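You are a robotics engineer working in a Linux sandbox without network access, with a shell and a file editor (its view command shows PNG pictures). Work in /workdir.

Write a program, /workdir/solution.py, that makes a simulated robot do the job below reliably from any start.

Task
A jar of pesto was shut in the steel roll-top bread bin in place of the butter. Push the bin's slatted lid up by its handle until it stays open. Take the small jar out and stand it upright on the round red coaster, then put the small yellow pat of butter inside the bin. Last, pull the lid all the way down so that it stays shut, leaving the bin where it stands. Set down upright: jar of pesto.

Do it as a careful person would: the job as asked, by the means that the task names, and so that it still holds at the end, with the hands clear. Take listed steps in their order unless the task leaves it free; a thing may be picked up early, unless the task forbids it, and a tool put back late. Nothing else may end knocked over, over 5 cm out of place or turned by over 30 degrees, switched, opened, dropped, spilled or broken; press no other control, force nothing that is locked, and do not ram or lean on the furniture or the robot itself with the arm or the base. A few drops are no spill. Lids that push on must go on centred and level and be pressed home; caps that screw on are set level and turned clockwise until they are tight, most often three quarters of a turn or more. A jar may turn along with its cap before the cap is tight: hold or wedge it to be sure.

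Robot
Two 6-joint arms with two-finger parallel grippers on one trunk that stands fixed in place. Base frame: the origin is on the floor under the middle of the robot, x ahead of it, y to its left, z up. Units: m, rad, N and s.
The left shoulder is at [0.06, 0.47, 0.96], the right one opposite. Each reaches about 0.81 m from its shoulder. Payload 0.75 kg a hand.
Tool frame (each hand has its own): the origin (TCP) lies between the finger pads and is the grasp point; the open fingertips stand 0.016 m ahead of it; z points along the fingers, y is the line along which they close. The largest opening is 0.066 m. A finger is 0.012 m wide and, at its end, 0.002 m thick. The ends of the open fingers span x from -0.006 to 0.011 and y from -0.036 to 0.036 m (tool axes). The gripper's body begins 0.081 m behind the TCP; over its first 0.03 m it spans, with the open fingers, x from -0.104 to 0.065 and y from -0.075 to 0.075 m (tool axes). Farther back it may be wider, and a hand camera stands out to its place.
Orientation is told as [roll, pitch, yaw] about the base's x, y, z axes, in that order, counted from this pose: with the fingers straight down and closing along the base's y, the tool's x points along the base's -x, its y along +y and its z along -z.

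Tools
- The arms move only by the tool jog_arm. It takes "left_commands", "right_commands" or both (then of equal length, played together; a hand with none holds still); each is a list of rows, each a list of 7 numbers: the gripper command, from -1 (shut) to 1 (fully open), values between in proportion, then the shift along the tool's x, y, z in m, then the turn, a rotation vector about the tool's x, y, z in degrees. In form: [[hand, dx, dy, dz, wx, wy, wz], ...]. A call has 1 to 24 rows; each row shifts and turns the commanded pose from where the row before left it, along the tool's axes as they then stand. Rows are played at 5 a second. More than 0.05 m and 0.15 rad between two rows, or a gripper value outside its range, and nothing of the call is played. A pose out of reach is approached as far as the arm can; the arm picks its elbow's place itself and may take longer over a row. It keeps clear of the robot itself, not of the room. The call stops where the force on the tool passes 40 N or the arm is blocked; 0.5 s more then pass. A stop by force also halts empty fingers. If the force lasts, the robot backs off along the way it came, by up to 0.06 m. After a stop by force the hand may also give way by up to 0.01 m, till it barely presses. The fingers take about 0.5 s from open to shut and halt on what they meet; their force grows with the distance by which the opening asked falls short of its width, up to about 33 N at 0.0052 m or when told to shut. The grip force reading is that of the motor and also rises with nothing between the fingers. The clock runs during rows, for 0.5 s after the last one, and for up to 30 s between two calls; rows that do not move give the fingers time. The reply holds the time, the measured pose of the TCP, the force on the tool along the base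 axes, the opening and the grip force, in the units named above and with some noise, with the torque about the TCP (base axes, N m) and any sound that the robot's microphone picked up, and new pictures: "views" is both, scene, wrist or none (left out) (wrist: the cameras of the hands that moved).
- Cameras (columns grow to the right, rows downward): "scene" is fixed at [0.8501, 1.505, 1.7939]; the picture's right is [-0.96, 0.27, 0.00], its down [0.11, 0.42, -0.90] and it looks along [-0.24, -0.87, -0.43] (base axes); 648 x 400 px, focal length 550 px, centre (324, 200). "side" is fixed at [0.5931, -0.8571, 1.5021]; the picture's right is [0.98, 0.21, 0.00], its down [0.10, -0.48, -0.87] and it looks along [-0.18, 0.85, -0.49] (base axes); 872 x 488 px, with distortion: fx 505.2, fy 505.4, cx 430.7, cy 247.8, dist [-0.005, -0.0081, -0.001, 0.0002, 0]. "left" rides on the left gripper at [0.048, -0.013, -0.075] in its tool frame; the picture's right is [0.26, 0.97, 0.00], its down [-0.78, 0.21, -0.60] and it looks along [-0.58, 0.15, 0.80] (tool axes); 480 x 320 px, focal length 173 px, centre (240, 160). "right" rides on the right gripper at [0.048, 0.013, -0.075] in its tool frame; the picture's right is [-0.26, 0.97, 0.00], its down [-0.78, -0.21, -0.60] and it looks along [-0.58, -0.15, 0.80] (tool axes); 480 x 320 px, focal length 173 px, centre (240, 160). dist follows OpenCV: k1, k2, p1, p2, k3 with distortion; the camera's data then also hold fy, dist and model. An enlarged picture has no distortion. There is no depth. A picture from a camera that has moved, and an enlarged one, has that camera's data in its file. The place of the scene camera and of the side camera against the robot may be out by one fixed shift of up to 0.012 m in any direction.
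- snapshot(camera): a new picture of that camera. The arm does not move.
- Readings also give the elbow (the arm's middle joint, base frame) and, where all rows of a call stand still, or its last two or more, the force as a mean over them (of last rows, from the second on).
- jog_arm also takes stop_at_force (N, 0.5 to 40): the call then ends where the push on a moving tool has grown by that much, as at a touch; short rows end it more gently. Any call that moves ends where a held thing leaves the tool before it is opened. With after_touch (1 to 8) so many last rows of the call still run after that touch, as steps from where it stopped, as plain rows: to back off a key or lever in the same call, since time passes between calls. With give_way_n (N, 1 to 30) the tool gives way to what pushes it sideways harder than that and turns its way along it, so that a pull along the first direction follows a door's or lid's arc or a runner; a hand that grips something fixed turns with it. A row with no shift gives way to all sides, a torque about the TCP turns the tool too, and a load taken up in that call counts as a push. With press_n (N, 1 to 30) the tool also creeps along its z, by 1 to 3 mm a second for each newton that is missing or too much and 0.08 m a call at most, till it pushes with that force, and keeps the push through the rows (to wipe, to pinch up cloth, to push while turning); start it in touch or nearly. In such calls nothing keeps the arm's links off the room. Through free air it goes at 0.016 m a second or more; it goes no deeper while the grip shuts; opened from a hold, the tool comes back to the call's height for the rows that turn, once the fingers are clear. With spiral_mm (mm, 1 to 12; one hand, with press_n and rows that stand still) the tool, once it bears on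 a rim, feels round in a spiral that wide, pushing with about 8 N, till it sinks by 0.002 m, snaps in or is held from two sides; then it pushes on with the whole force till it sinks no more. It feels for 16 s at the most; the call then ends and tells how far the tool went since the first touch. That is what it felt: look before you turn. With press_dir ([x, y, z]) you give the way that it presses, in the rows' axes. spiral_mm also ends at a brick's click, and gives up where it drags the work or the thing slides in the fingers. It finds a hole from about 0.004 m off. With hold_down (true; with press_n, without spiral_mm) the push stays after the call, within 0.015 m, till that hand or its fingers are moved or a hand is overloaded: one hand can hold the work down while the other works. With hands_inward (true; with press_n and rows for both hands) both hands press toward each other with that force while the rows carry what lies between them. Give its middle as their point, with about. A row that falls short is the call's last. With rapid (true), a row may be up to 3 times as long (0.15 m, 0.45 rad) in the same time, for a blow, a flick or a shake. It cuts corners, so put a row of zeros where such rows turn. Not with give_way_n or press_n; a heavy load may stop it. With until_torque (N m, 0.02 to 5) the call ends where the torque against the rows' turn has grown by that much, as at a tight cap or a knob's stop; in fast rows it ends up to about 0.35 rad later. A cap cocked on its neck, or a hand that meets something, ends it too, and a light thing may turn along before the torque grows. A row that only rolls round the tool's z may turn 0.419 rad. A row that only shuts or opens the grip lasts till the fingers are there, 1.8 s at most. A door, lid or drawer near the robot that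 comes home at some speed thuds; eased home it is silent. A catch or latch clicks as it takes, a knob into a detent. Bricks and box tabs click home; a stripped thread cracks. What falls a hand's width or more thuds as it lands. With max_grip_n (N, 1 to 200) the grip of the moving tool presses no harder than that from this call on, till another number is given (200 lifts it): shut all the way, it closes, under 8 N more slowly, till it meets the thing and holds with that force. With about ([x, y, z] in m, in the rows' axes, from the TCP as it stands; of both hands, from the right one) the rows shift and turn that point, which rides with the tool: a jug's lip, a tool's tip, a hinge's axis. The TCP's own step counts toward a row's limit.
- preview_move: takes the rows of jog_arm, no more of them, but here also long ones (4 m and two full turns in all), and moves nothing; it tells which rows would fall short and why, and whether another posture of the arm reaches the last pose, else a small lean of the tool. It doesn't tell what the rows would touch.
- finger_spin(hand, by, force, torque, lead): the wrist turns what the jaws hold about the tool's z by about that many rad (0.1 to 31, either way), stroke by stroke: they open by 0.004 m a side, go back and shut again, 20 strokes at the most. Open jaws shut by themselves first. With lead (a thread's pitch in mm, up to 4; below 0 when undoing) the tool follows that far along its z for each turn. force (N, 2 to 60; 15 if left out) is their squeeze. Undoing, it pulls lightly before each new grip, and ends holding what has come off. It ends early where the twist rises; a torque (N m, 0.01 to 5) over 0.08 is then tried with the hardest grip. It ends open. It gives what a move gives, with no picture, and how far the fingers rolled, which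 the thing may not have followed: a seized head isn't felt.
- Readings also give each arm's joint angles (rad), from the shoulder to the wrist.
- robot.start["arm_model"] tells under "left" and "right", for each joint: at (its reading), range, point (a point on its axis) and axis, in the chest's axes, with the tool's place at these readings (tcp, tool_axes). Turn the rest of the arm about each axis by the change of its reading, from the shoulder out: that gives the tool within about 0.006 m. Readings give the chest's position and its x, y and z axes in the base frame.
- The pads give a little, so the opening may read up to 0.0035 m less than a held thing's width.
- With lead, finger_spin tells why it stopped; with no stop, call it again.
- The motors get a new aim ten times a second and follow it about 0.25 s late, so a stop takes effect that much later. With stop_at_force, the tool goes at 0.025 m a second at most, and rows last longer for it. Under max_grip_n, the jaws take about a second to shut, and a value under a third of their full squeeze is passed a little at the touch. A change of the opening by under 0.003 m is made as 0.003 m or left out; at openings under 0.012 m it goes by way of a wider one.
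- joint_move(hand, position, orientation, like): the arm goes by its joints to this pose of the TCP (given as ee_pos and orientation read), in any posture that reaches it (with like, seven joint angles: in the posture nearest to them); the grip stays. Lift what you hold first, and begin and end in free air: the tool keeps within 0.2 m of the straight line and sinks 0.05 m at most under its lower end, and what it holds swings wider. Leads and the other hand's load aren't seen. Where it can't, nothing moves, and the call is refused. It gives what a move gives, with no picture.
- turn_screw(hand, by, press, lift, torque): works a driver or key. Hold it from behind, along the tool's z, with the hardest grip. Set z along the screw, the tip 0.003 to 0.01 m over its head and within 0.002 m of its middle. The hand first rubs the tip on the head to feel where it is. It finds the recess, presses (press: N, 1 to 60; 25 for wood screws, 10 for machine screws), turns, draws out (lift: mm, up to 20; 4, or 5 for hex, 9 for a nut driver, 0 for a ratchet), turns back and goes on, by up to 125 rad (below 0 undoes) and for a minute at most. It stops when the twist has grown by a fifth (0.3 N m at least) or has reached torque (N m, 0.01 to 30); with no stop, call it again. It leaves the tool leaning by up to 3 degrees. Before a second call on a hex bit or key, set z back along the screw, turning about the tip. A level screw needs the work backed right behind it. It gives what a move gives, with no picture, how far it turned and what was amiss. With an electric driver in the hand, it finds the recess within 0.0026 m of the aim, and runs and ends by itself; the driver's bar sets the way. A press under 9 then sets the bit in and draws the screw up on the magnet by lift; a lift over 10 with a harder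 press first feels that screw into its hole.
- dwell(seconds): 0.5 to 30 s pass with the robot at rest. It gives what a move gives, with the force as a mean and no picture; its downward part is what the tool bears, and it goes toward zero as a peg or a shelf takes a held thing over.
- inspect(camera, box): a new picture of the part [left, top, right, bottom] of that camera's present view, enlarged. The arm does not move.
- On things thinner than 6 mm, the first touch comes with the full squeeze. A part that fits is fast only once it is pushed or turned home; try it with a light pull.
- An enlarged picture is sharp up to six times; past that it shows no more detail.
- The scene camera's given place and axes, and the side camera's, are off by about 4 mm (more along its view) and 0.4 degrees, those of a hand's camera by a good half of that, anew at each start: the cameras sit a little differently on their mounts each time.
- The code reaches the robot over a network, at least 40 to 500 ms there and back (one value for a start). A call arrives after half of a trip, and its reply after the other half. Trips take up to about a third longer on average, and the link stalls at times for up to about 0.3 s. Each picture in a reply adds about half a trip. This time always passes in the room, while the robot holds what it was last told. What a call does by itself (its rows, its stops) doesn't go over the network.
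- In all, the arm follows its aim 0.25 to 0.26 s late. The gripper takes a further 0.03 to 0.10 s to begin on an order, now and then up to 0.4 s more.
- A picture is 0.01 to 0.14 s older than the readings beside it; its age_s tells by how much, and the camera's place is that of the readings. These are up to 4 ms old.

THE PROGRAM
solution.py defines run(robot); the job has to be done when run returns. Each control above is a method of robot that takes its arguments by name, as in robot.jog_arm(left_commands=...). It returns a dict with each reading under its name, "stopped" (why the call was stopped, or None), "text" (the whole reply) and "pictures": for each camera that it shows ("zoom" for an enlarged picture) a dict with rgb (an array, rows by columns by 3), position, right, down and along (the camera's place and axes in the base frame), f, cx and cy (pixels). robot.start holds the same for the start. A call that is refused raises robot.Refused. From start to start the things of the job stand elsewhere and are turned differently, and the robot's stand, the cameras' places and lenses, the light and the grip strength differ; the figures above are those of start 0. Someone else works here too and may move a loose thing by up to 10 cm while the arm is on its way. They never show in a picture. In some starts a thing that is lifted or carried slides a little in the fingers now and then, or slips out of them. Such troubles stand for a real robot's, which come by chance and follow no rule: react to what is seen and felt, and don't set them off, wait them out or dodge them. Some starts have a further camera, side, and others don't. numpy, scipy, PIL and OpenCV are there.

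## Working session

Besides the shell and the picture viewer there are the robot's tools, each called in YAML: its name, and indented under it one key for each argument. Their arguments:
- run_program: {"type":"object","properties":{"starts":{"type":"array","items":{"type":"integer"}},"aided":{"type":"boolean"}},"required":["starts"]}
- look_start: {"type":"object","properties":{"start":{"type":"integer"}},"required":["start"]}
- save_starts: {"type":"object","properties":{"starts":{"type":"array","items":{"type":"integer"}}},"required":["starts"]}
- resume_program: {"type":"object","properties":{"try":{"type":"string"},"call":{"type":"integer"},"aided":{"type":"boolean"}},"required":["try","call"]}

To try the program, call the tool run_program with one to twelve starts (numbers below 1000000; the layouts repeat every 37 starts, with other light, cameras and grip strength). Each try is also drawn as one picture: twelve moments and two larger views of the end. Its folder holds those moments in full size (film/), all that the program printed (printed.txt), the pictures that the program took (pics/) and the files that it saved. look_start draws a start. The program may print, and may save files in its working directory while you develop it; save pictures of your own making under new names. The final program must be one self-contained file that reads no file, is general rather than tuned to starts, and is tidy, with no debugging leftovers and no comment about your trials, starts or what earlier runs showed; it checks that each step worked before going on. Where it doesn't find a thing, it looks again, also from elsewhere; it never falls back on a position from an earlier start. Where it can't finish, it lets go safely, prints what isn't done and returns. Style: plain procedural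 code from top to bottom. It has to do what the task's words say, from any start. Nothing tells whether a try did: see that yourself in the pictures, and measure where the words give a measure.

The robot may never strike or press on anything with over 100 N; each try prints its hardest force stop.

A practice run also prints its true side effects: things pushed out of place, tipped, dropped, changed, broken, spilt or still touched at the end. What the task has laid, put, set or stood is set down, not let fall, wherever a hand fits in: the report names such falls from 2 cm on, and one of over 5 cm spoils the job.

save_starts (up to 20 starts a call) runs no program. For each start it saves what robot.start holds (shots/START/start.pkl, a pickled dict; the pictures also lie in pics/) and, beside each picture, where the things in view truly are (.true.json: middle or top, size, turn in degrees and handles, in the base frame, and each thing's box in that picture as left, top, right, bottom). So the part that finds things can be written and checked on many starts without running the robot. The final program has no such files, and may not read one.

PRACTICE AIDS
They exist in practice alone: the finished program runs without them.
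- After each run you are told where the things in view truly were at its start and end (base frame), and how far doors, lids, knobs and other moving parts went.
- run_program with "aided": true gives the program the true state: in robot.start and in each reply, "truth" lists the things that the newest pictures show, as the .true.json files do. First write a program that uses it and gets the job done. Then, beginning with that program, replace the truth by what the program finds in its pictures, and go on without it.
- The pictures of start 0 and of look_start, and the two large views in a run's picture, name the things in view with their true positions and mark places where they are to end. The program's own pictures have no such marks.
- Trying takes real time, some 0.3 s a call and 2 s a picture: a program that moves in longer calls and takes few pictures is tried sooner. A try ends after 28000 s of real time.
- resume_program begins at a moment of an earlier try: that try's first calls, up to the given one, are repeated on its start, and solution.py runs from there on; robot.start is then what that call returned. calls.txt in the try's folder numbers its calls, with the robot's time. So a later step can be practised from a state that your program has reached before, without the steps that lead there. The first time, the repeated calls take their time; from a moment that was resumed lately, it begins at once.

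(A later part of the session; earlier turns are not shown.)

run_program:
  starts: [234,235,236,237,238,239,240,241,242,243,244,245]

```text
start 234: the program ran to its end; ended at 398 s after 161 calls; force stops 0; side effects: none; picture: runs/030_start234/film.png
truly, at the start (base frame, m): bread bin lid middle [0.453, 0.157, 0.992], turned to -0.0 degrees (shut 0.0, open 105.0); jar of pesto middle [0.496, 0.091, 0.951], turned -85.0 degrees; cork coaster middle [0.565, -0.14, 0.912], turned 134.0 degrees; butter pat middle [0.533, -0.261, 0.917], turned 85.0 degrees; pasta roller gap dial middle [0.552, -0.711, 0.985], turned to 0.0 degrees (shut 0.0, open 120.0)
truly, at the end (base frame, m): bread bin lid middle [0.454, 0.155, 0.992], turned to -0.0 degrees (shut 0.0, open 105.0); jar of pesto middle [0.565, -0.144, 0.95], turned -166.0 degrees; cork coaster middle [0.565, -0.14, 0.912], turned 134.0 degrees; butter pat middle [0.479, 0.107, 0.923], turned 126.0 degrees; pasta roller gap dial middle [0.552, -0.711, 0.985], turned to 0.0 degrees (shut 0.0, open 120.0)
truly, parts that move: bread bin lid turns from 0 (shut) to 105 (open) degrees: -0 at the start, -0 to 100.7 on the way, -0 at the end; pasta roller gap dial turns from 0 (shut) to 120 (open) degrees: 0 at the start, 0 to 0 on the way, 0 at the end; baking top drawer slides from 0 (shut) to 377 (open) mm: 0 at the start, 0 to 0 on the way, 0 at the end; spring scale pan slides from -2 (shut) to 22 (open) mm: -0 at the start, -0 to -0 on the way, -0 at the end; nut cracker lever turns from 0 (shut) to 80 (open) degrees: -0 at the start, -0 to -0 on the way, -0 at the end; nut cracker ram slides from 0 (shut) to 35 (open) mm: -0 at the start, -0 to -0 on the way, -0 at the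 end; salad spinner crank turns from 0 (shut) to 360 (open) degrees: -0 at the start, -0 to -0 on the way, -0 at the end; salad spinner lid turns from 0 (shut) to 100 (open) degrees: -0 at the start, -0 to -0 on the way, -0 at the end
Done: the jar stands on the coaster, the butter is in the bin and the lid is shut.

start 235: the program ran to its end; ended at 264 s after 123 calls; force stops 0; side effects: none; picture: runs/030_start235/film.png
truly, at the start (base frame, m): bread bin lid middle [0.466, 0.012, 0.992], turned to -0.0 degrees (shut 0.0, open 105.0); jar of pesto middle [0.508, -0.055, 0.951], turned -86.0 degrees; cork coaster middle [0.49, -0.251, 0.912], turned -57.0 degrees; butter pat middle [0.641, -0.345, 0.917], turned 59.0 degrees
truly, at the end (base frame, m): bread bin lid middle [0.466, 0.011, 0.992], turned to -0.0 degrees (shut 0.0, open 105.0); jar of pesto middle [0.491, -0.259, 0.95], turned -50.0 degrees; cork coaster middle [0.49, -0.251, 0.912], turned -57.0 degrees; butter pat middle [0.504, -0.053, 0.923], turned 102.0 degrees
truly, parts that move: bread bin lid turns from 0 (shut) to 105 (open) degrees: -0 at the start, -0 to 102.6 on the way, -0 at the end; baking top drawer slides from 0 (shut) to 377 (open) mm: 0 at the start, 0 to 0 on the way, 0 at the end; spring scale pan slides from -2 (shut) to 22 (open) mm: -0 at the start, -0 to -0 on the way, -0 at the end; nut cracker lever turns from 0 (shut) to 80 (open) degrees: -0 at the start, -0 to -0 on the way, -0 at the end; nut cracker ram slides from 0 (shut) to 35 (open) mm: -0 at the start, -0 to -0 on the way, -0 at the end; salad spinner crank turns from 0 (shut) to 360 (open) degrees: -0 at the start, -0 to -0 on the way, -0 at the end; salad spinner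 lid turns from 0 (shut) to 100 (open) degrees: -0 at the start, -0 to -0 on the way, -0 at the end; salad spinner basket turns from 0 (shut) to 360 (open) degrees: 0 at the start, 0 to 0 on the way, 0 at the end
Done: the jar stands on the coaster, the butter is in the bin and the lid is shut.

start 236: the program ran to its end; ended at 268 s after 132 calls; force stops 0; side effects: none; picture: runs/030_start236/film.png
truly, at the start (base frame, m): bread bin lid middle [0.473, 0.15, 0.992], turned to -0.0 degrees (shut 0.0, open 105.0); jar of pesto middle [0.51, 0.08, 0.951], turned -90.0 degrees; cork coaster middle [0.617, -0.217, 0.912], turned 108.0 degrees; butter pat middle [0.637, -0.374, 0.917], turned 35.0 degrees; pasta roller gap dial middle [0.552, -0.711, 0.985], turned to 0.0 degrees (shut 0.0, open 120.0)
truly, at the end (base frame, m): bread bin lid middle [0.473, 0.149, 0.992], turned to -0.0 degrees (shut 0.0, open 105.0); jar of pesto middle [0.603, -0.217, 0.95], turned -114.0 degrees; cork coaster middle [0.617, -0.217, 0.912], turned 108.0 degrees; butter pat middle [0.504, 0.091, 0.923], turned 25.0 degrees; pasta roller gap dial middle [0.552, -0.711, 0.985], turned to 0.0 degrees (shut 0.0, open 120.0)
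truly, parts that move: bread bin lid turns from 0 (shut) to 105 (open) degrees: -0 at the start, -0 to 102.1 on the way, -0 at the end; pasta roller gap dial turns from 0 (shut) to 120 (open) degrees: 0 at the start, 0 to 0 on the way, 0 at the end; nut cracker lever turns from 0 (shut) to 80 (open) degrees: -0 at the start, -0 to -0 on the way, -0 at the end; spring scale pan slides from -2 (shut) to 22 (open) mm: -0 at the start, -0 to -0 on the way, -0 at the end; baking top drawer slides from 0 (shut) to 377 (open) mm: 0 at the start, 0 to 0 on the way, 0 at the end; nut cracker ram slides from 0 (shut) to 35 (open) mm: -0 at the start, -0 to -0 on the way, -0 at the end; baking second drawer slides from 0 (shut) to 377 (open) mm: 0 at the start, 0 to 0 on the way, 0 at the end; salad spinner crank turns from 0 (shut) to 360 (open) degrees: -0 at the start, -0 to -0 on the way, -0 at the end
Done: the jar stands on the coaster, the butter is in the bin and the lid is shut.

start 237: the program ran to its end; ended at 272 s after 128 calls; force stops 0; side effects: none; picture: runs/030_start237/film.png
truly, at the start (base frame, m): bread bin lid middle [0.46, 0.049, 0.992], turned to -0.0 degrees (shut 0.0, open 105.0); cork coaster middle [0.638, -0.239, 0.912], turned -176.0 degrees; butter pat middle [0.501, -0.341, 0.917], turned 78.0 degrees
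truly, at the end (base frame, m): bread bin lid middle [0.458, 0.048, 0.992], turned to 0.1 degrees (shut 0.0, open 105.0); jar of pesto middle [0.637, -0.241, 0.95], turned -101.0 degrees; cork coaster middle [0.638, -0.239, 0.912], turned -176.0 degrees; butter pat middle [0.495, -0.015, 0.923], turned 109.0 degrees
truly, parts that move: bread bin lid turns from 0 (shut) to 105 (open) degrees: -0 at the start, -0 to 102.5 on the way, 0.1 at the end; baking top drawer slides from 0 (shut) to 377 (open) mm: 0 at the start, 0 to 0 on the way, 0 at the end; spring scale pan slides from -2 (shut) to 22 (open) mm: -0 at the start, -0 to -0 on the way, -0 at the end; nut cracker lever turns from 0 (shut) to 80 (open) degrees: -0 at the start, -0 to -0 on the way, -0 at the end; nut cracker ram slides from 0 (shut) to 35 (open) mm: -0 at the start, -0 to -0 on the way, -0 at the end; salad spinner crank turns from 0 (shut) to 360 (open) degrees: -0 at the start, -0 to -0 on the way, -0 at the end; salad spinner lid turns from 0 (shut) to 100 (open) degrees: -0 at the start, -0 to -0 on the way, -0 at the end; salad spinner basket turns from 0 (shut) to 360 (open) degrees: 0 at the start, 0 to 0 on the way, 0 at the end
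Done: the jar stands on the coaster, the butter is in the bin and the lid is shut.

start 238: the program ran to its end; ended at 232 s after 115 calls; force stops 0; side effects: none; picture: runs/030_start238/film.png
truly, at the start (base frame, m): bread bin lid middle [0.46, 0.057, 0.992], turned to -0.0 degrees (shut 0.0, open 105.0); cork coaster middle [0.506, -0.2, 0.912], turned -7.0 degrees; butter pat middle [0.473, -0.295, 0.917], turned -136.0 degrees
truly, at the end (base frame, m): bread bin lid middle [0.46, 0.058, 0.992], turned to -0.0 degrees (shut 0.0, open 105.0); jar of pesto middle [0.505, -0.203, 0.95], turned -42.0 degrees; cork coaster middle [0.506, -0.2, 0.912], turned -7.0 degrees; butter pat middle [0.494, -0.002, 0.923], turned -164.0 degrees
truly, parts that move: bread bin lid turns from 0 (shut) to 105 (open) degrees: -0 at the start, -0 to 103.5 on the way, -0 at the end; baking top drawer slides from 0 (shut) to 377 (open) mm: 0 at the start, 0 to 0 on the way, 0 at the end; spring scale pan slides from -2 (shut) to 22 (open) mm: -0 at the start, -0 to -0 on the way, -0 at the end; baking second drawer slides from 0 (shut) to 377 (open) mm: 0 at the start, 0 to 0 on the way, 0 at the end; nut cracker ram slides from 0 (shut) to 35 (open) mm: -0 at the start, -0 to -0 on the way, -0 at the end; nut cracker lever turns from 0 (shut) to 80 (open) degrees: -0 at the start, -0 to -0 on the way, -0 at the end; salad spinner lid turns from 0 (shut) to 100 (open) degrees: -0 at the start, -0 to -0 on the way, -0 at the end; salad spinner crank turns from 0 (shut) to 360 (open) degrees: -0 at the start, -0 to -0 on the way, -0 at the end
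Done: the jar stands on the coaster, the butter is in the bin and the lid is shut.

start 239: the program ran to its end; ended at 373 s after 158 calls; force stops 0; side effects: none; picture: runs/030_start239/film.png
truly, at the start (base frame, m): bread bin lid middle [0.473, 0.2, 0.992], turned to -0.0 degrees (shut 0.0, open 105.0); jar of pesto middle [0.51, 0.13, 0.951], turned -90.0 degrees; cork coaster middle [0.532, -0.148, 0.912], turned -167.0 degrees; butter pat middle [0.628, -0.174, 0.917], turned -154.0 degrees; pasta roller gap dial middle [0.552, -0.661, 0.985], turned to 0.0 degrees (shut 0.0, open 120.0); pasta roller back roller middle [0.568, -0.77, 0.998], turned to 0.0 degrees (shut 0.0, open 360.0); bread bin middle [0.556, 0.2, 0.973], turned -90.0 degrees; pasta roller crank middle [0.551, -0.801, 0.998], turned to 0.0 degrees (shut 0.0, open 360.0)
truly, at the end (base frame, m): bread bin lid middle [0.472, 0.199, 0.992], turned to -0.0 degrees (shut 0.0, open 105.0); jar of pesto middle [0.527, -0.148, 0.95], turned -60.0 degrees; cork coaster middle [0.532, -0.148, 0.912], turned -167.0 degrees; butter pat middle [0.483, 0.102, 0.923], turned -159.0 degrees; pasta roller gap dial middle [0.552, -0.661, 0.985], turned to 0.0 degrees (shut 0.0, open 120.0); pasta roller back roller middle [0.568, -0.77, 0.998], turned to 0.0 degrees (shut 0.0, open 360.0); pasta roller crank middle [0.551, -0.801, 0.998], turned to 0.0 degrees (shut 0.0, open 360.0); bread bin middle [0.555, 0.199, 0.973], turned -90.0 degrees
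truly, parts that move: bread bin lid turns from 0 (shut) to 105 (open) degrees: -0 at the start, -0 to 103 on the way, -0 at the end; pasta roller gap dial turns from 0 (shut) to 120 (open) degrees: 0 at the start, 0 to 0 on the way, 0 at the end; pasta roller back roller turns from 0 (shut) to 360 (open) degrees: 0 at the start, 0 to 0 on the way, 0 at the end; pasta roller crank turns from 0 (shut) to 360 (open) degrees: 0 at the start, 0 to 0 on the way, 0 at the end; spring scale needle turns from 0 (shut) to 320 (open) degrees: -0 at the start, -0 to -0 on the way, -0 at the end; nut cracker lever turns from 0 (shut) to 80 (open) degrees: -0 at the start, -0 to -0 on the way, -0 at the end; spring scale pan slides from -2 (shut) to 22 (open) mm: -0 at the start, -0 to -0 on the way, -0 at the end; baking top drawer slides from 0 (shut) to 377 (open) mm: 0 at the start, 0 to 0 on the way, 0 at the end
Done: the jar stands on the coaster, the butter is in the bin and the lid is shut.

start 240: the program ran to its end; ended at 341 s after 149 calls; force stops 0; side effects: none; picture: runs/030_start240/film.png
truly, at the start (base frame, m): bread bin lid middle [0.473, 0.15, 0.992], turned to -0.0 degrees (shut 0.0, open 105.0); jar of pesto middle [0.51, 0.08, 0.951], turned -90.0 degrees; cork coaster middle [0.579, -0.12, 0.912], turned -173.0 degrees; butter pat middle [0.555, -0.333, 0.917], turned 98.0 degrees; pasta roller gap dial middle [0.552, -0.711, 0.985], turned to 0.0 degrees (shut 0.0, open 120.0)
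truly, at the end (base frame, m): bread bin lid middle [0.473, 0.15, 0.992], turned to -0.0 degrees (shut 0.0, open 105.0); jar of pesto middle [0.582, -0.125, 0.95], turned -68.0 degrees; cork coaster middle [0.579, -0.12, 0.912], turned -173.0 degrees; butter pat middle [0.488, 0.098, 0.923], turned 126.0 degrees; pasta roller gap dial middle [0.552, -0.711, 0.985], turned to 0.0 degrees (shut 0.0, open 120.0)
truly, parts that move: bread bin lid turns from 0 (shut) to 105 (open) degrees: -0 at the start, -0 to 103 on the way, -0 at the end; pasta roller gap dial turns from 0 (shut) to 120 (open) degrees: 0 at the start, 0 to 0 on the way, 0 at the end; spring scale needle turns from 0 (shut) to 320 (open) degrees: -0 at the start, -0 to -0 on the way, -0 at the end; nut cracker lever turns from 0 (shut) to 80 (open) degrees: -0 at the start, -0 to -0 on the way, -0 at the end; baking top drawer slides from 0 (shut) to 377 (open) mm: 0 at the start, 0 to 0 on the way, 0 at the end; spring scale pan slides from -2 (shut) to 22 (open) mm: -0 at the start, -0 to -0 on the way, -0 at the end; nut cracker ram slides from 0 (shut) to 35 (open) mm: -0 at the start, -0 to -0 on the way, -0 at the end; baking second drawer slides from 0 (shut) to 377 (open) mm: 0 at the start, 0 to 0 on the way, 0 at the end
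Done: the jar stands on the coaster, the butter is in the bin and the lid is shut.

start 241: the program ran to its end; ended at 459 s after 168 calls; force stops 0; side effects: none; picture: runs/030_start241/film.png
truly, at the start (base frame, m): bread bin lid middle [0.473, 0.2, 0.992], turned to -0.0 degrees (shut 0.0, open 105.0); jar of pesto middle [0.51, 0.13, 0.951], turned -90.0 degrees; cork coaster middle [0.572, -0.154, 0.912], turned 99.0 degrees; butter pat middle [0.607, -0.283, 0.917], turned -85.0 degrees; pasta roller gap dial middle [0.552, -0.661, 0.985], turned to 0.0 degrees (shut 0.0, open 120.0); pasta roller back roller middle [0.568, -0.77, 0.998], turned to 0.0 degrees (shut 0.0, open 360.0); bread bin middle [0.556, 0.2, 0.973], turned -90.0 degrees; pasta roller crank middle [0.551, -0.801, 0.998], turned to 0.0 degrees (shut 0.0, open 360.0)
truly, at the end (base frame, m): bread bin lid middle [0.472, 0.201, 0.992], turned to -0.0 degrees (shut 0.0, open 105.0); jar of pesto middle [0.568, -0.15, 0.95], turned -165.0 degrees; cork coaster middle [0.572, -0.154, 0.912], turned 99.0 degrees; butter pat middle [0.476, 0.1, 0.923], turned -68.0 degrees; pasta roller gap dial middle [0.552, -0.661, 0.985], turned to 0.0 degrees (shut 0.0, open 120.0); pasta roller back roller middle [0.568, -0.77, 0.998], turned to 0.0 degrees (shut 0.0, open 360.0); pasta roller crank middle [0.551, -0.801, 0.998], turned to 0.0 degrees (shut 0.0, open 360.0); bread bin middle [0.555, 0.201, 0.973], turned -90.0 degrees
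truly, parts that move: bread bin lid turns from 0 (shut) to 105 (open) degrees: -0 at the start, -0 to 102.8 on the way, -0 at the end; pasta roller gap dial turns from 0 (shut) to 120 (open) degrees: 0 at the start, 0 to 0 on the way, 0 at the end; pasta roller back roller turns from 0 (shut) to 360 (open) degrees: 0 at the start, 0 to 0 on the way, 0 at the end; pasta roller crank turns from 0 (shut) to 360 (open) degrees: 0 at the start, 0 to 0 on the way, 0 at the end; spring scale needle turns from 0 (shut) to 320 (open) degrees: -0 at the start, -0 to -0 on the way, -0 at the end; baking top drawer slides from 0 (shut) to 377 (open) mm: 0 at the start, 0 to 0 on the way, 0 at the end; spring scale pan slides from -2 (shut) to 22 (open) mm: -0 at the start, -0 to -0 on the way, -0 at the end; nut cracker ram slides from 0 (shut) to 35 (open) mm: -0 at the start, -0 to -0 on the way, -0 at the end
Done: the jar stands on the coaster, the butter is in the bin and the lid is shut.

start 242: the program ran to its end; ended at 284 s after 121 calls; force stops 0; side effects: none; picture: runs/030_start242/film.png
truly, at the start (base frame, m): bread bin lid middle [0.473, 0.05, 0.992], turned to -0.0 degrees (shut 0.0, open 105.0); jar of pesto middle [0.51, -0.02, 0.951], turned -90.0 degrees; cork coaster middle [0.535, -0.31, 0.912], turned -68.0 degrees; butter pat middle [0.651, -0.32, 0.917], turned 156.0 degrees
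truly, at the end (base frame, m): bread bin lid middle [0.474, 0.049, 0.992], turned to -0.0 degrees (shut 0.0, open 105.0); jar of pesto middle [0.533, -0.311, 0.95], turned -116.0 degrees; cork coaster middle [0.535, -0.31, 0.912], turned -68.0 degrees; butter pat middle [0.511, 0.0, 0.923], turned 110.0 degrees
truly, parts that move: bread bin lid turns from 0 (shut) to 105 (open) degrees: -0 at the start, -0 to 101.6 on the way, -0 at the end; spring scale needle turns from 0 (shut) to 320 (open) degrees: -0 at the start, -0 to -0 on the way, -0 at the end; spring scale pan slides from -2 (shut) to 22 (open) mm: -0 at the start, -0 to -0 on the way, -0 at the end; nut cracker lever turns from 0 (shut) to 80 (open) degrees: -0 at the start, -0 to -0 on the way, -0 at the end; baking top drawer slides from 0 (shut) to 377 (open) mm: 0 at the start, 0 to 0 on the way, 0 at the end; nut cracker ram slides from 0 (shut) to 35 (open) mm: -0 at the start, -0 to -0 on the way, -0 at the end; baking second drawer slides from 0 (shut) to 377 (open) mm: 0 at the start, 0 to 0 on the way, 0 at the end; salad spinner lid turns from 0 (shut) to 100 (open) degrees: -0 at the start, -0 to -0 on the way, -0 at the end
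Done: the jar stands on the coaster, the butter is in the bin and the lid is shut.

start 243: the program ran to its end; ended at 332 s after 145 calls; force stops 0; side effects: none; picture: runs/030_start243/film.png
truly, at the start (base frame, m): bread bin lid middle [0.473, 0.05, 0.992], turned to -0.0 degrees (shut 0.0, open 105.0); jar of pesto middle [0.51, -0.02, 0.951], turned -90.0 degrees; cork coaster middle [0.636, -0.259, 0.912], turned 100.0 degrees; butter pat middle [0.515, -0.262, 0.917], turned -163.0 degrees
truly, at the end (base frame, m): bread bin lid middle [0.472, 0.05, 0.992], turned to -0.0 degrees (shut 0.0, open 105.0); jar of pesto middle [0.639, -0.259, 0.95], turned -90.0 degrees; cork coaster middle [0.636, -0.259, 0.912], turned 100.0 degrees; butter pat middle [0.502, -0.003, 0.923], turned -155.0 degrees
truly, parts that move: bread bin lid turns from 0 (shut) to 105 (open) degrees: -0 at the start, -0 to 102.8 on the way, -0 at the end; spring scale needle turns from 0 (shut) to 320 (open) degrees: -0 at the start, -0 to -0 on the way, -0 at the end; nut cracker lever turns from 0 (shut) to 80 (open) degrees: -0 at the start, -0 to -0 on the way, -0 at the end; baking top drawer slides from 0 (shut) to 377 (open) mm: 0 at the start, 0 to 0 on the way, 0 at the end; spring scale pan slides from -2 (shut) to 22 (open) mm: -0 at the start, -0 to -0 on the way, -0 at the end; nut cracker ram slides from 0 (shut) to 35 (open) mm: -0 at the start, -0 to -0 on the way, -0 at the end; baking second drawer slides from 0 (shut) to 377 (open) mm: 0 at the start, 0 to 0 on the way, 0 at the end; salad spinner lid turns from 0 (shut) to 100 (open) degrees: -0 at the start, -0 to -0 on the way, -0 at the end
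Done: the jar stands on the coaster, the butter is in the bin and the lid is shut.

start 244: the program ran to its end; ended at 303 s after 144 calls; force stops 0; side effects: none; picture: runs/030_start244/film.png
truly, at the start (base frame, m): bread bin lid middle [0.461, 0.063, 0.992], turned to -0.0 degrees (shut 0.0, open 105.0); jar of pesto middle [0.491, -0.011, 0.951], turned -96.0 degrees; cork coaster middle [0.57, -0.22, 0.912], turned -124.0 degrees; butter pat middle [0.456, -0.231, 0.917], turned 0.0 degrees
truly, at the end (base frame, m): bread bin lid middle [0.46, 0.062, 0.992], turned to -0.0 degrees (shut 0.0, open 105.0); jar of pesto middle [0.568, -0.224, 0.95], turned -43.0 degrees; cork coaster middle [0.57, -0.219, 0.912], turned -125.0 degrees; butter pat middle [0.472, 0.011, 0.923], turned -68.0 degrees
truly, parts that move: bread bin lid turns from 0 (shut) to 105 (open) degrees: -0 at the start, -0 to 102.3 on the way, -0 at the end; spring scale needle turns from 0 (shut) to 320 (open) degrees: -0 at the start, -0 to -0 on the way, -0 at the end; baking top drawer slides from 0 (shut) to 377 (open) mm: 0 at the start, 0 to 0 on the way, 0 at the end; spring scale pan slides from -2 (shut) to 22 (open) mm: -0 at the start, -0 to -0 on the way, -0 at the end; nut cracker lever turns from 0 (shut) to 80 (open) degrees: -0 at the start, -0 to -0 on the way, -0 at the end; salad spinner lid turns from 0 (shut) to 100 (open) degrees: -0 at the start, -0 to -0 on the way, -0 at the end; salad spinner crank turns from 0 (shut) to 360 (open) degrees: -0 at the start, -0 to -0 on the way, -0 at the end; butter churn lid turns from 0 (shut) to 115 (open) degrees: -0 at the start, -0 to -0 on the way, -0 at the end
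Done: the jar stands on the coaster, the butter is in the bin and the lid is shut.

start 245: the program ran to its end; ended at 333 s after 138 calls; force stops 0; side effects: none; picture: runs/030_start245/film.png
truly, at the start (base frame, m): bread bin lid middle [0.473, 0.2, 0.992], turned to -0.0 degrees (shut 0.0, open 105.0); jar of pesto middle [0.51, 0.13, 0.951], turned -90.0 degrees; cork coaster middle [0.573, -0.101, 0.912], turned 104.0 degrees; butter pat middle [0.515, -0.251, 0.917], turned 170.0 degrees; pasta roller gap dial middle [0.552, -0.661, 0.985], turned to 0.0 degrees (shut 0.0, open 120.0); pasta roller back roller middle [0.568, -0.77, 0.998], turned to 0.0 degrees (shut 0.0, open 360.0); bread bin middle [0.556, 0.2, 0.973], turned -90.0 degrees; pasta roller crank middle [0.551, -0.801, 0.998], turned to 0.0 degrees (shut 0.0, open 360.0)
truly, at the end (base frame, m): bread bin lid middle [0.475, 0.2, 0.992], turned to -0.0 degrees (shut 0.0, open 105.0); jar of pesto middle [0.566, -0.102, 0.95], turned -117.0 degrees; cork coaster middle [0.573, -0.101, 0.912], turned 104.0 degrees; butter pat middle [0.489, 0.098, 0.923], turned 112.0 degrees; pasta roller gap dial middle [0.552, -0.661, 0.985], turned to 0.0 degrees (shut 0.0, open 120.0); pasta roller back roller middle [0.568, -0.77, 0.998], turned to 0.0 degrees (shut 0.0, open 360.0); pasta roller crank middle [0.551, -0.801, 0.998], turned to 0.0 degrees (shut 0.0, open 360.0); bread bin middle [0.557, 0.2, 0.973], turned -90.0 degrees
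truly, parts that move: bread bin lid turns from 0 (shut) to 105 (open) degrees: -0 at the start, -0 to 102 on the way, -0 at the end; pasta roller gap dial turns from 0 (shut) to 120 (open) degrees: 0 at the start, 0 to 0 on the way, 0 at the end; pasta roller back roller turns from 0 (shut) to 360 (open) degrees: 0 at the start, 0 to 0 on the way, 0 at the end; pasta roller crank turns from 0 (shut) to 360 (open) degrees: 0 at the start, 0 to 0 on the way, 0 at the end; nut cracker lever turns from 0 (shut) to 80 (open) degrees: -0 at the start, -0 to -0 on the way, -0 at the end; baking top drawer slides from 0 (shut) to 377 (open) mm: 0 at the start, 0 to 0 on the way, 0 at the end; spring scale pan slides from -2 (shut) to 22 (open) mm: -0 at the start, -0 to -0 on the way, -0 at the end; nut cracker ram slides from 0 (shut) to 35 (open) mm: -0 at the start, -0 to -0 on the way, -0 at the end
Done: the jar stands on the coaster, the butter is in the bin and the lid is shut.
```

View /workdir/runs/030_start236/film.png

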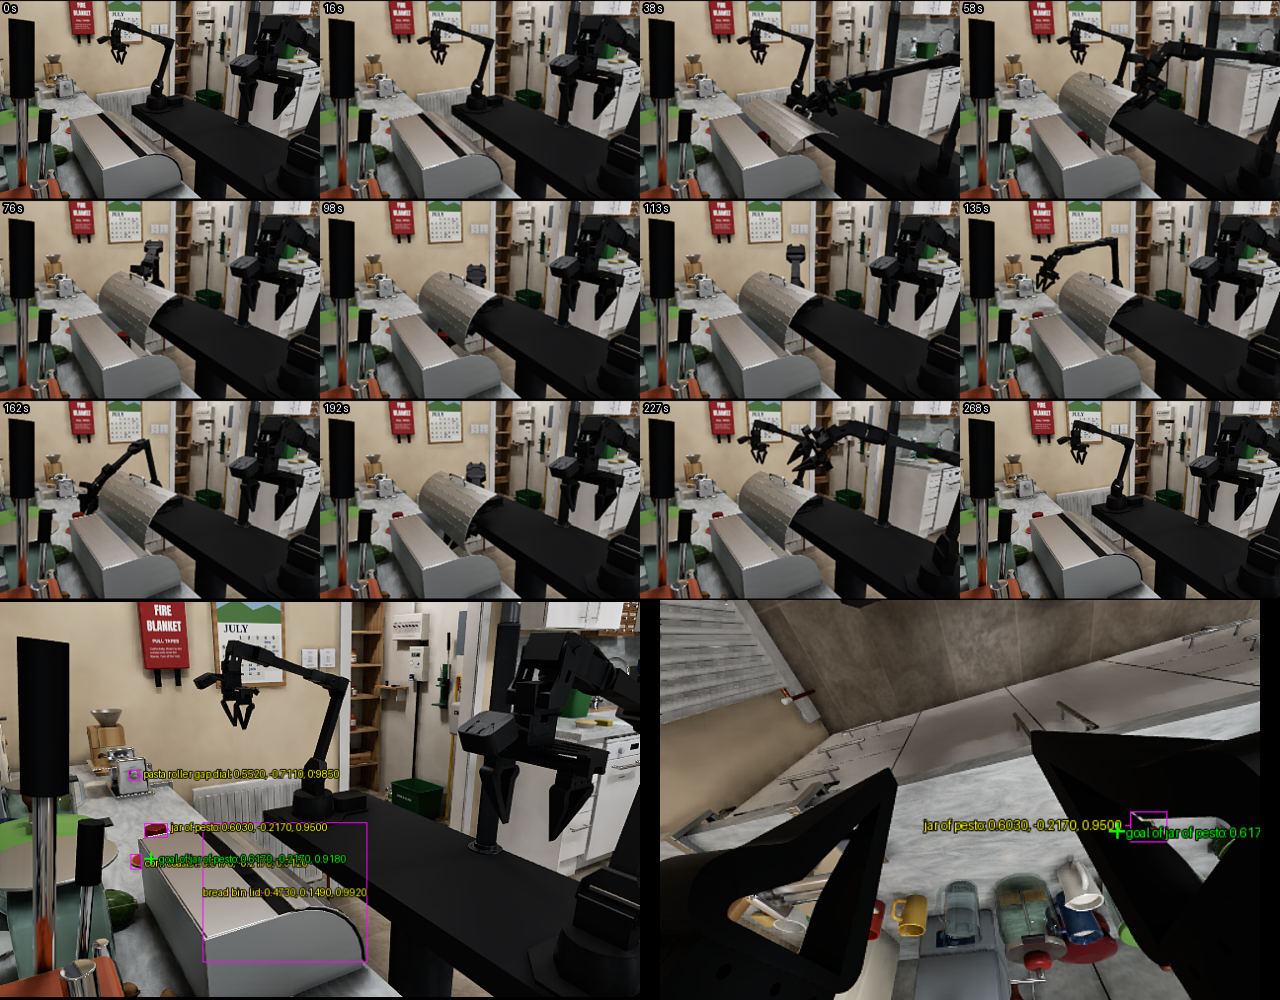

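```bash
cd /workdir && cp solution.py old/final_v2.py && ls runs/030_start236 && cat runs/030_start236/calls.txt | cut -c1-150 | sed -n 28,100p
```

```text
calls.txt
film
film.png
pics
printed.txt
solution.py
28 76.4 s jog_arm
29 76.5 s snapshot
30 83.8 s jog_arm
31 83.8 s snapshot
32 91.3 s jog_arm
33 91.4 s snapshot
34 93.1 s jog_arm
35 93.2 s snapshot
36 95.7 s jog_arm
37 97.8 s jog_arm
38 97.9 s snapshot
39 99.2 s jog_arm
40 99.3 s snapshot
41 105.9 s jog_arm
42 106.0 s snapshot
43 107.6 s jog_arm
44 107.7 s snapshot
45 111.2 s jog_arm
46 111.2 s snapshot
47 112.9 s jog_arm
48 113.0 s snapshot
49 114.7 s jog_arm
50 114.8 s snapshot
51 116.4 s jog_arm
52 116.5 s snapshot
53 118.2 s jog_arm
54 118.2 s snapshot
55 119.9 s jog_arm
56 120.0 s snapshot
57 121.1 s jog_arm
58 122.3 s jog_arm
59 123.7 s jog_arm
60 125.0 s jog_arm
61 127.3 s jog_arm
62 129.5 s jog_arm
63 132.5 s jog_arm
64 132.6 s snapshot
65 135.2 s jog_arm
66 135.3 s snapshot
67 138.4 s jog_arm
68 140.6 s jog_arm
69 140.7 s snapshot
70 143.3 s jog_arm
71 144.7 s jog_arm
72 147.0 s jog_arm
73 147.1 s snapshot
74 150.3 s jog_arm
75 152.7 s jog_arm
76 152.8 s snapshot
77 154.8 s jog_arm
78 155.8 s jog_arm
79 155.9 s snapshot
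80 158.2 s jog_arm
81 162.2 s jog_arm
82 162.3 s snapshot
83 163.6 s jog_arm
84 163.6 s snapshot
85 171.4 s jog_arm
86 171.5 s snapshot
87 173.9 s jog_arm
88 174.0 s snapshot
89 176.3 s jog_arm
90 176.4 s snapshot
91 178.0 s jog_arm
92 178.1 s snapshot
93 179.8 s jog_arm
94 179.8 s snapshot
95 181.5 s jog_arm
96 181.6 s snapshot
97 185.1 s jog_arm
98 185.1 s snapshot
99 186.8 s jog_arm
100 186.9 s snapshot
```

```bash
cd /workdir && ls runs/030_start236/pics | grep -v json | tr '\n' ' '; cat mont.py
```

```text
000_left.png 000_right.png 000_scene.png 000_side.png 001_left.png 002_right.png 003_scene.png 004_side.png 007_right.png 011_left.png 015_left.png 030_left.png 035_right.png 037_right.png 040_right.png 043_right.png 046_right.png 048_right.png 052_right.png 054_right.png 057_right.png 059_right.png 061_right.png 064_right.png 066_right.png 068_right.png 070_right.png 073_right.png 082_right.png 085_right.png 088_right.png 093_right.png 097_right.png 100_right.png 104_right.png 106_right.png 109_right.png 111_right.png 113_right.png 115_right.png 117_right.png 120_right.png 122_right.png 124_right.png 126_right.png 138_right.png 140_right.png 144_left.png 160_left.png import sys,glob,cv2,numpy as np
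def mont(fs,cols=3,w=600,h=400,out='/workdir/v/a.png'):
    ims=[]
    for f in fs:
        im=cv2.imread(f);s=min(w/im.shape[1],h/im.shape[0]);im=cv2.resize(im,None,fx=s,fy=s,interpolation=cv2.INTER_AREA if s<1 else cv2.INTER_CUBIC)
        o=np.zeros((h,w,3),np.uint8);o[:im.shape[0],:im.shape[1]]=im[:h,:w]
        cv2.putText(o,f.replace('runs/','').replace('pics/','').replace('start','s'),(3,h-6),0,0.45,(0,255,255),1);ims.append(o)
    while len(ims)%cols: ims.append(np.zeros((h,w,3),np.uint8))
    cv2.imwrite(out,np.vstack([np.hstack(ims[i:i+cols]) for i in range(0,len(ims),cols)]))
if __name__=='__main__':
    cols=int(sys.argv[1]);w=int(sys.argv[2]);mont(sys.argv[3:],cols,w,w*2//3)
```

```bash
cd /workdir && P=runs/030_start236/pics; python3 mont.py 3 480 $P/037_right.png $P/040_right.png $P/048_right.png $P/052_right.png $P/070_right.png $P/073_right.png $P/082_right.png $P/085_right.png $P/140_right.png
```

```text
(no output)
```

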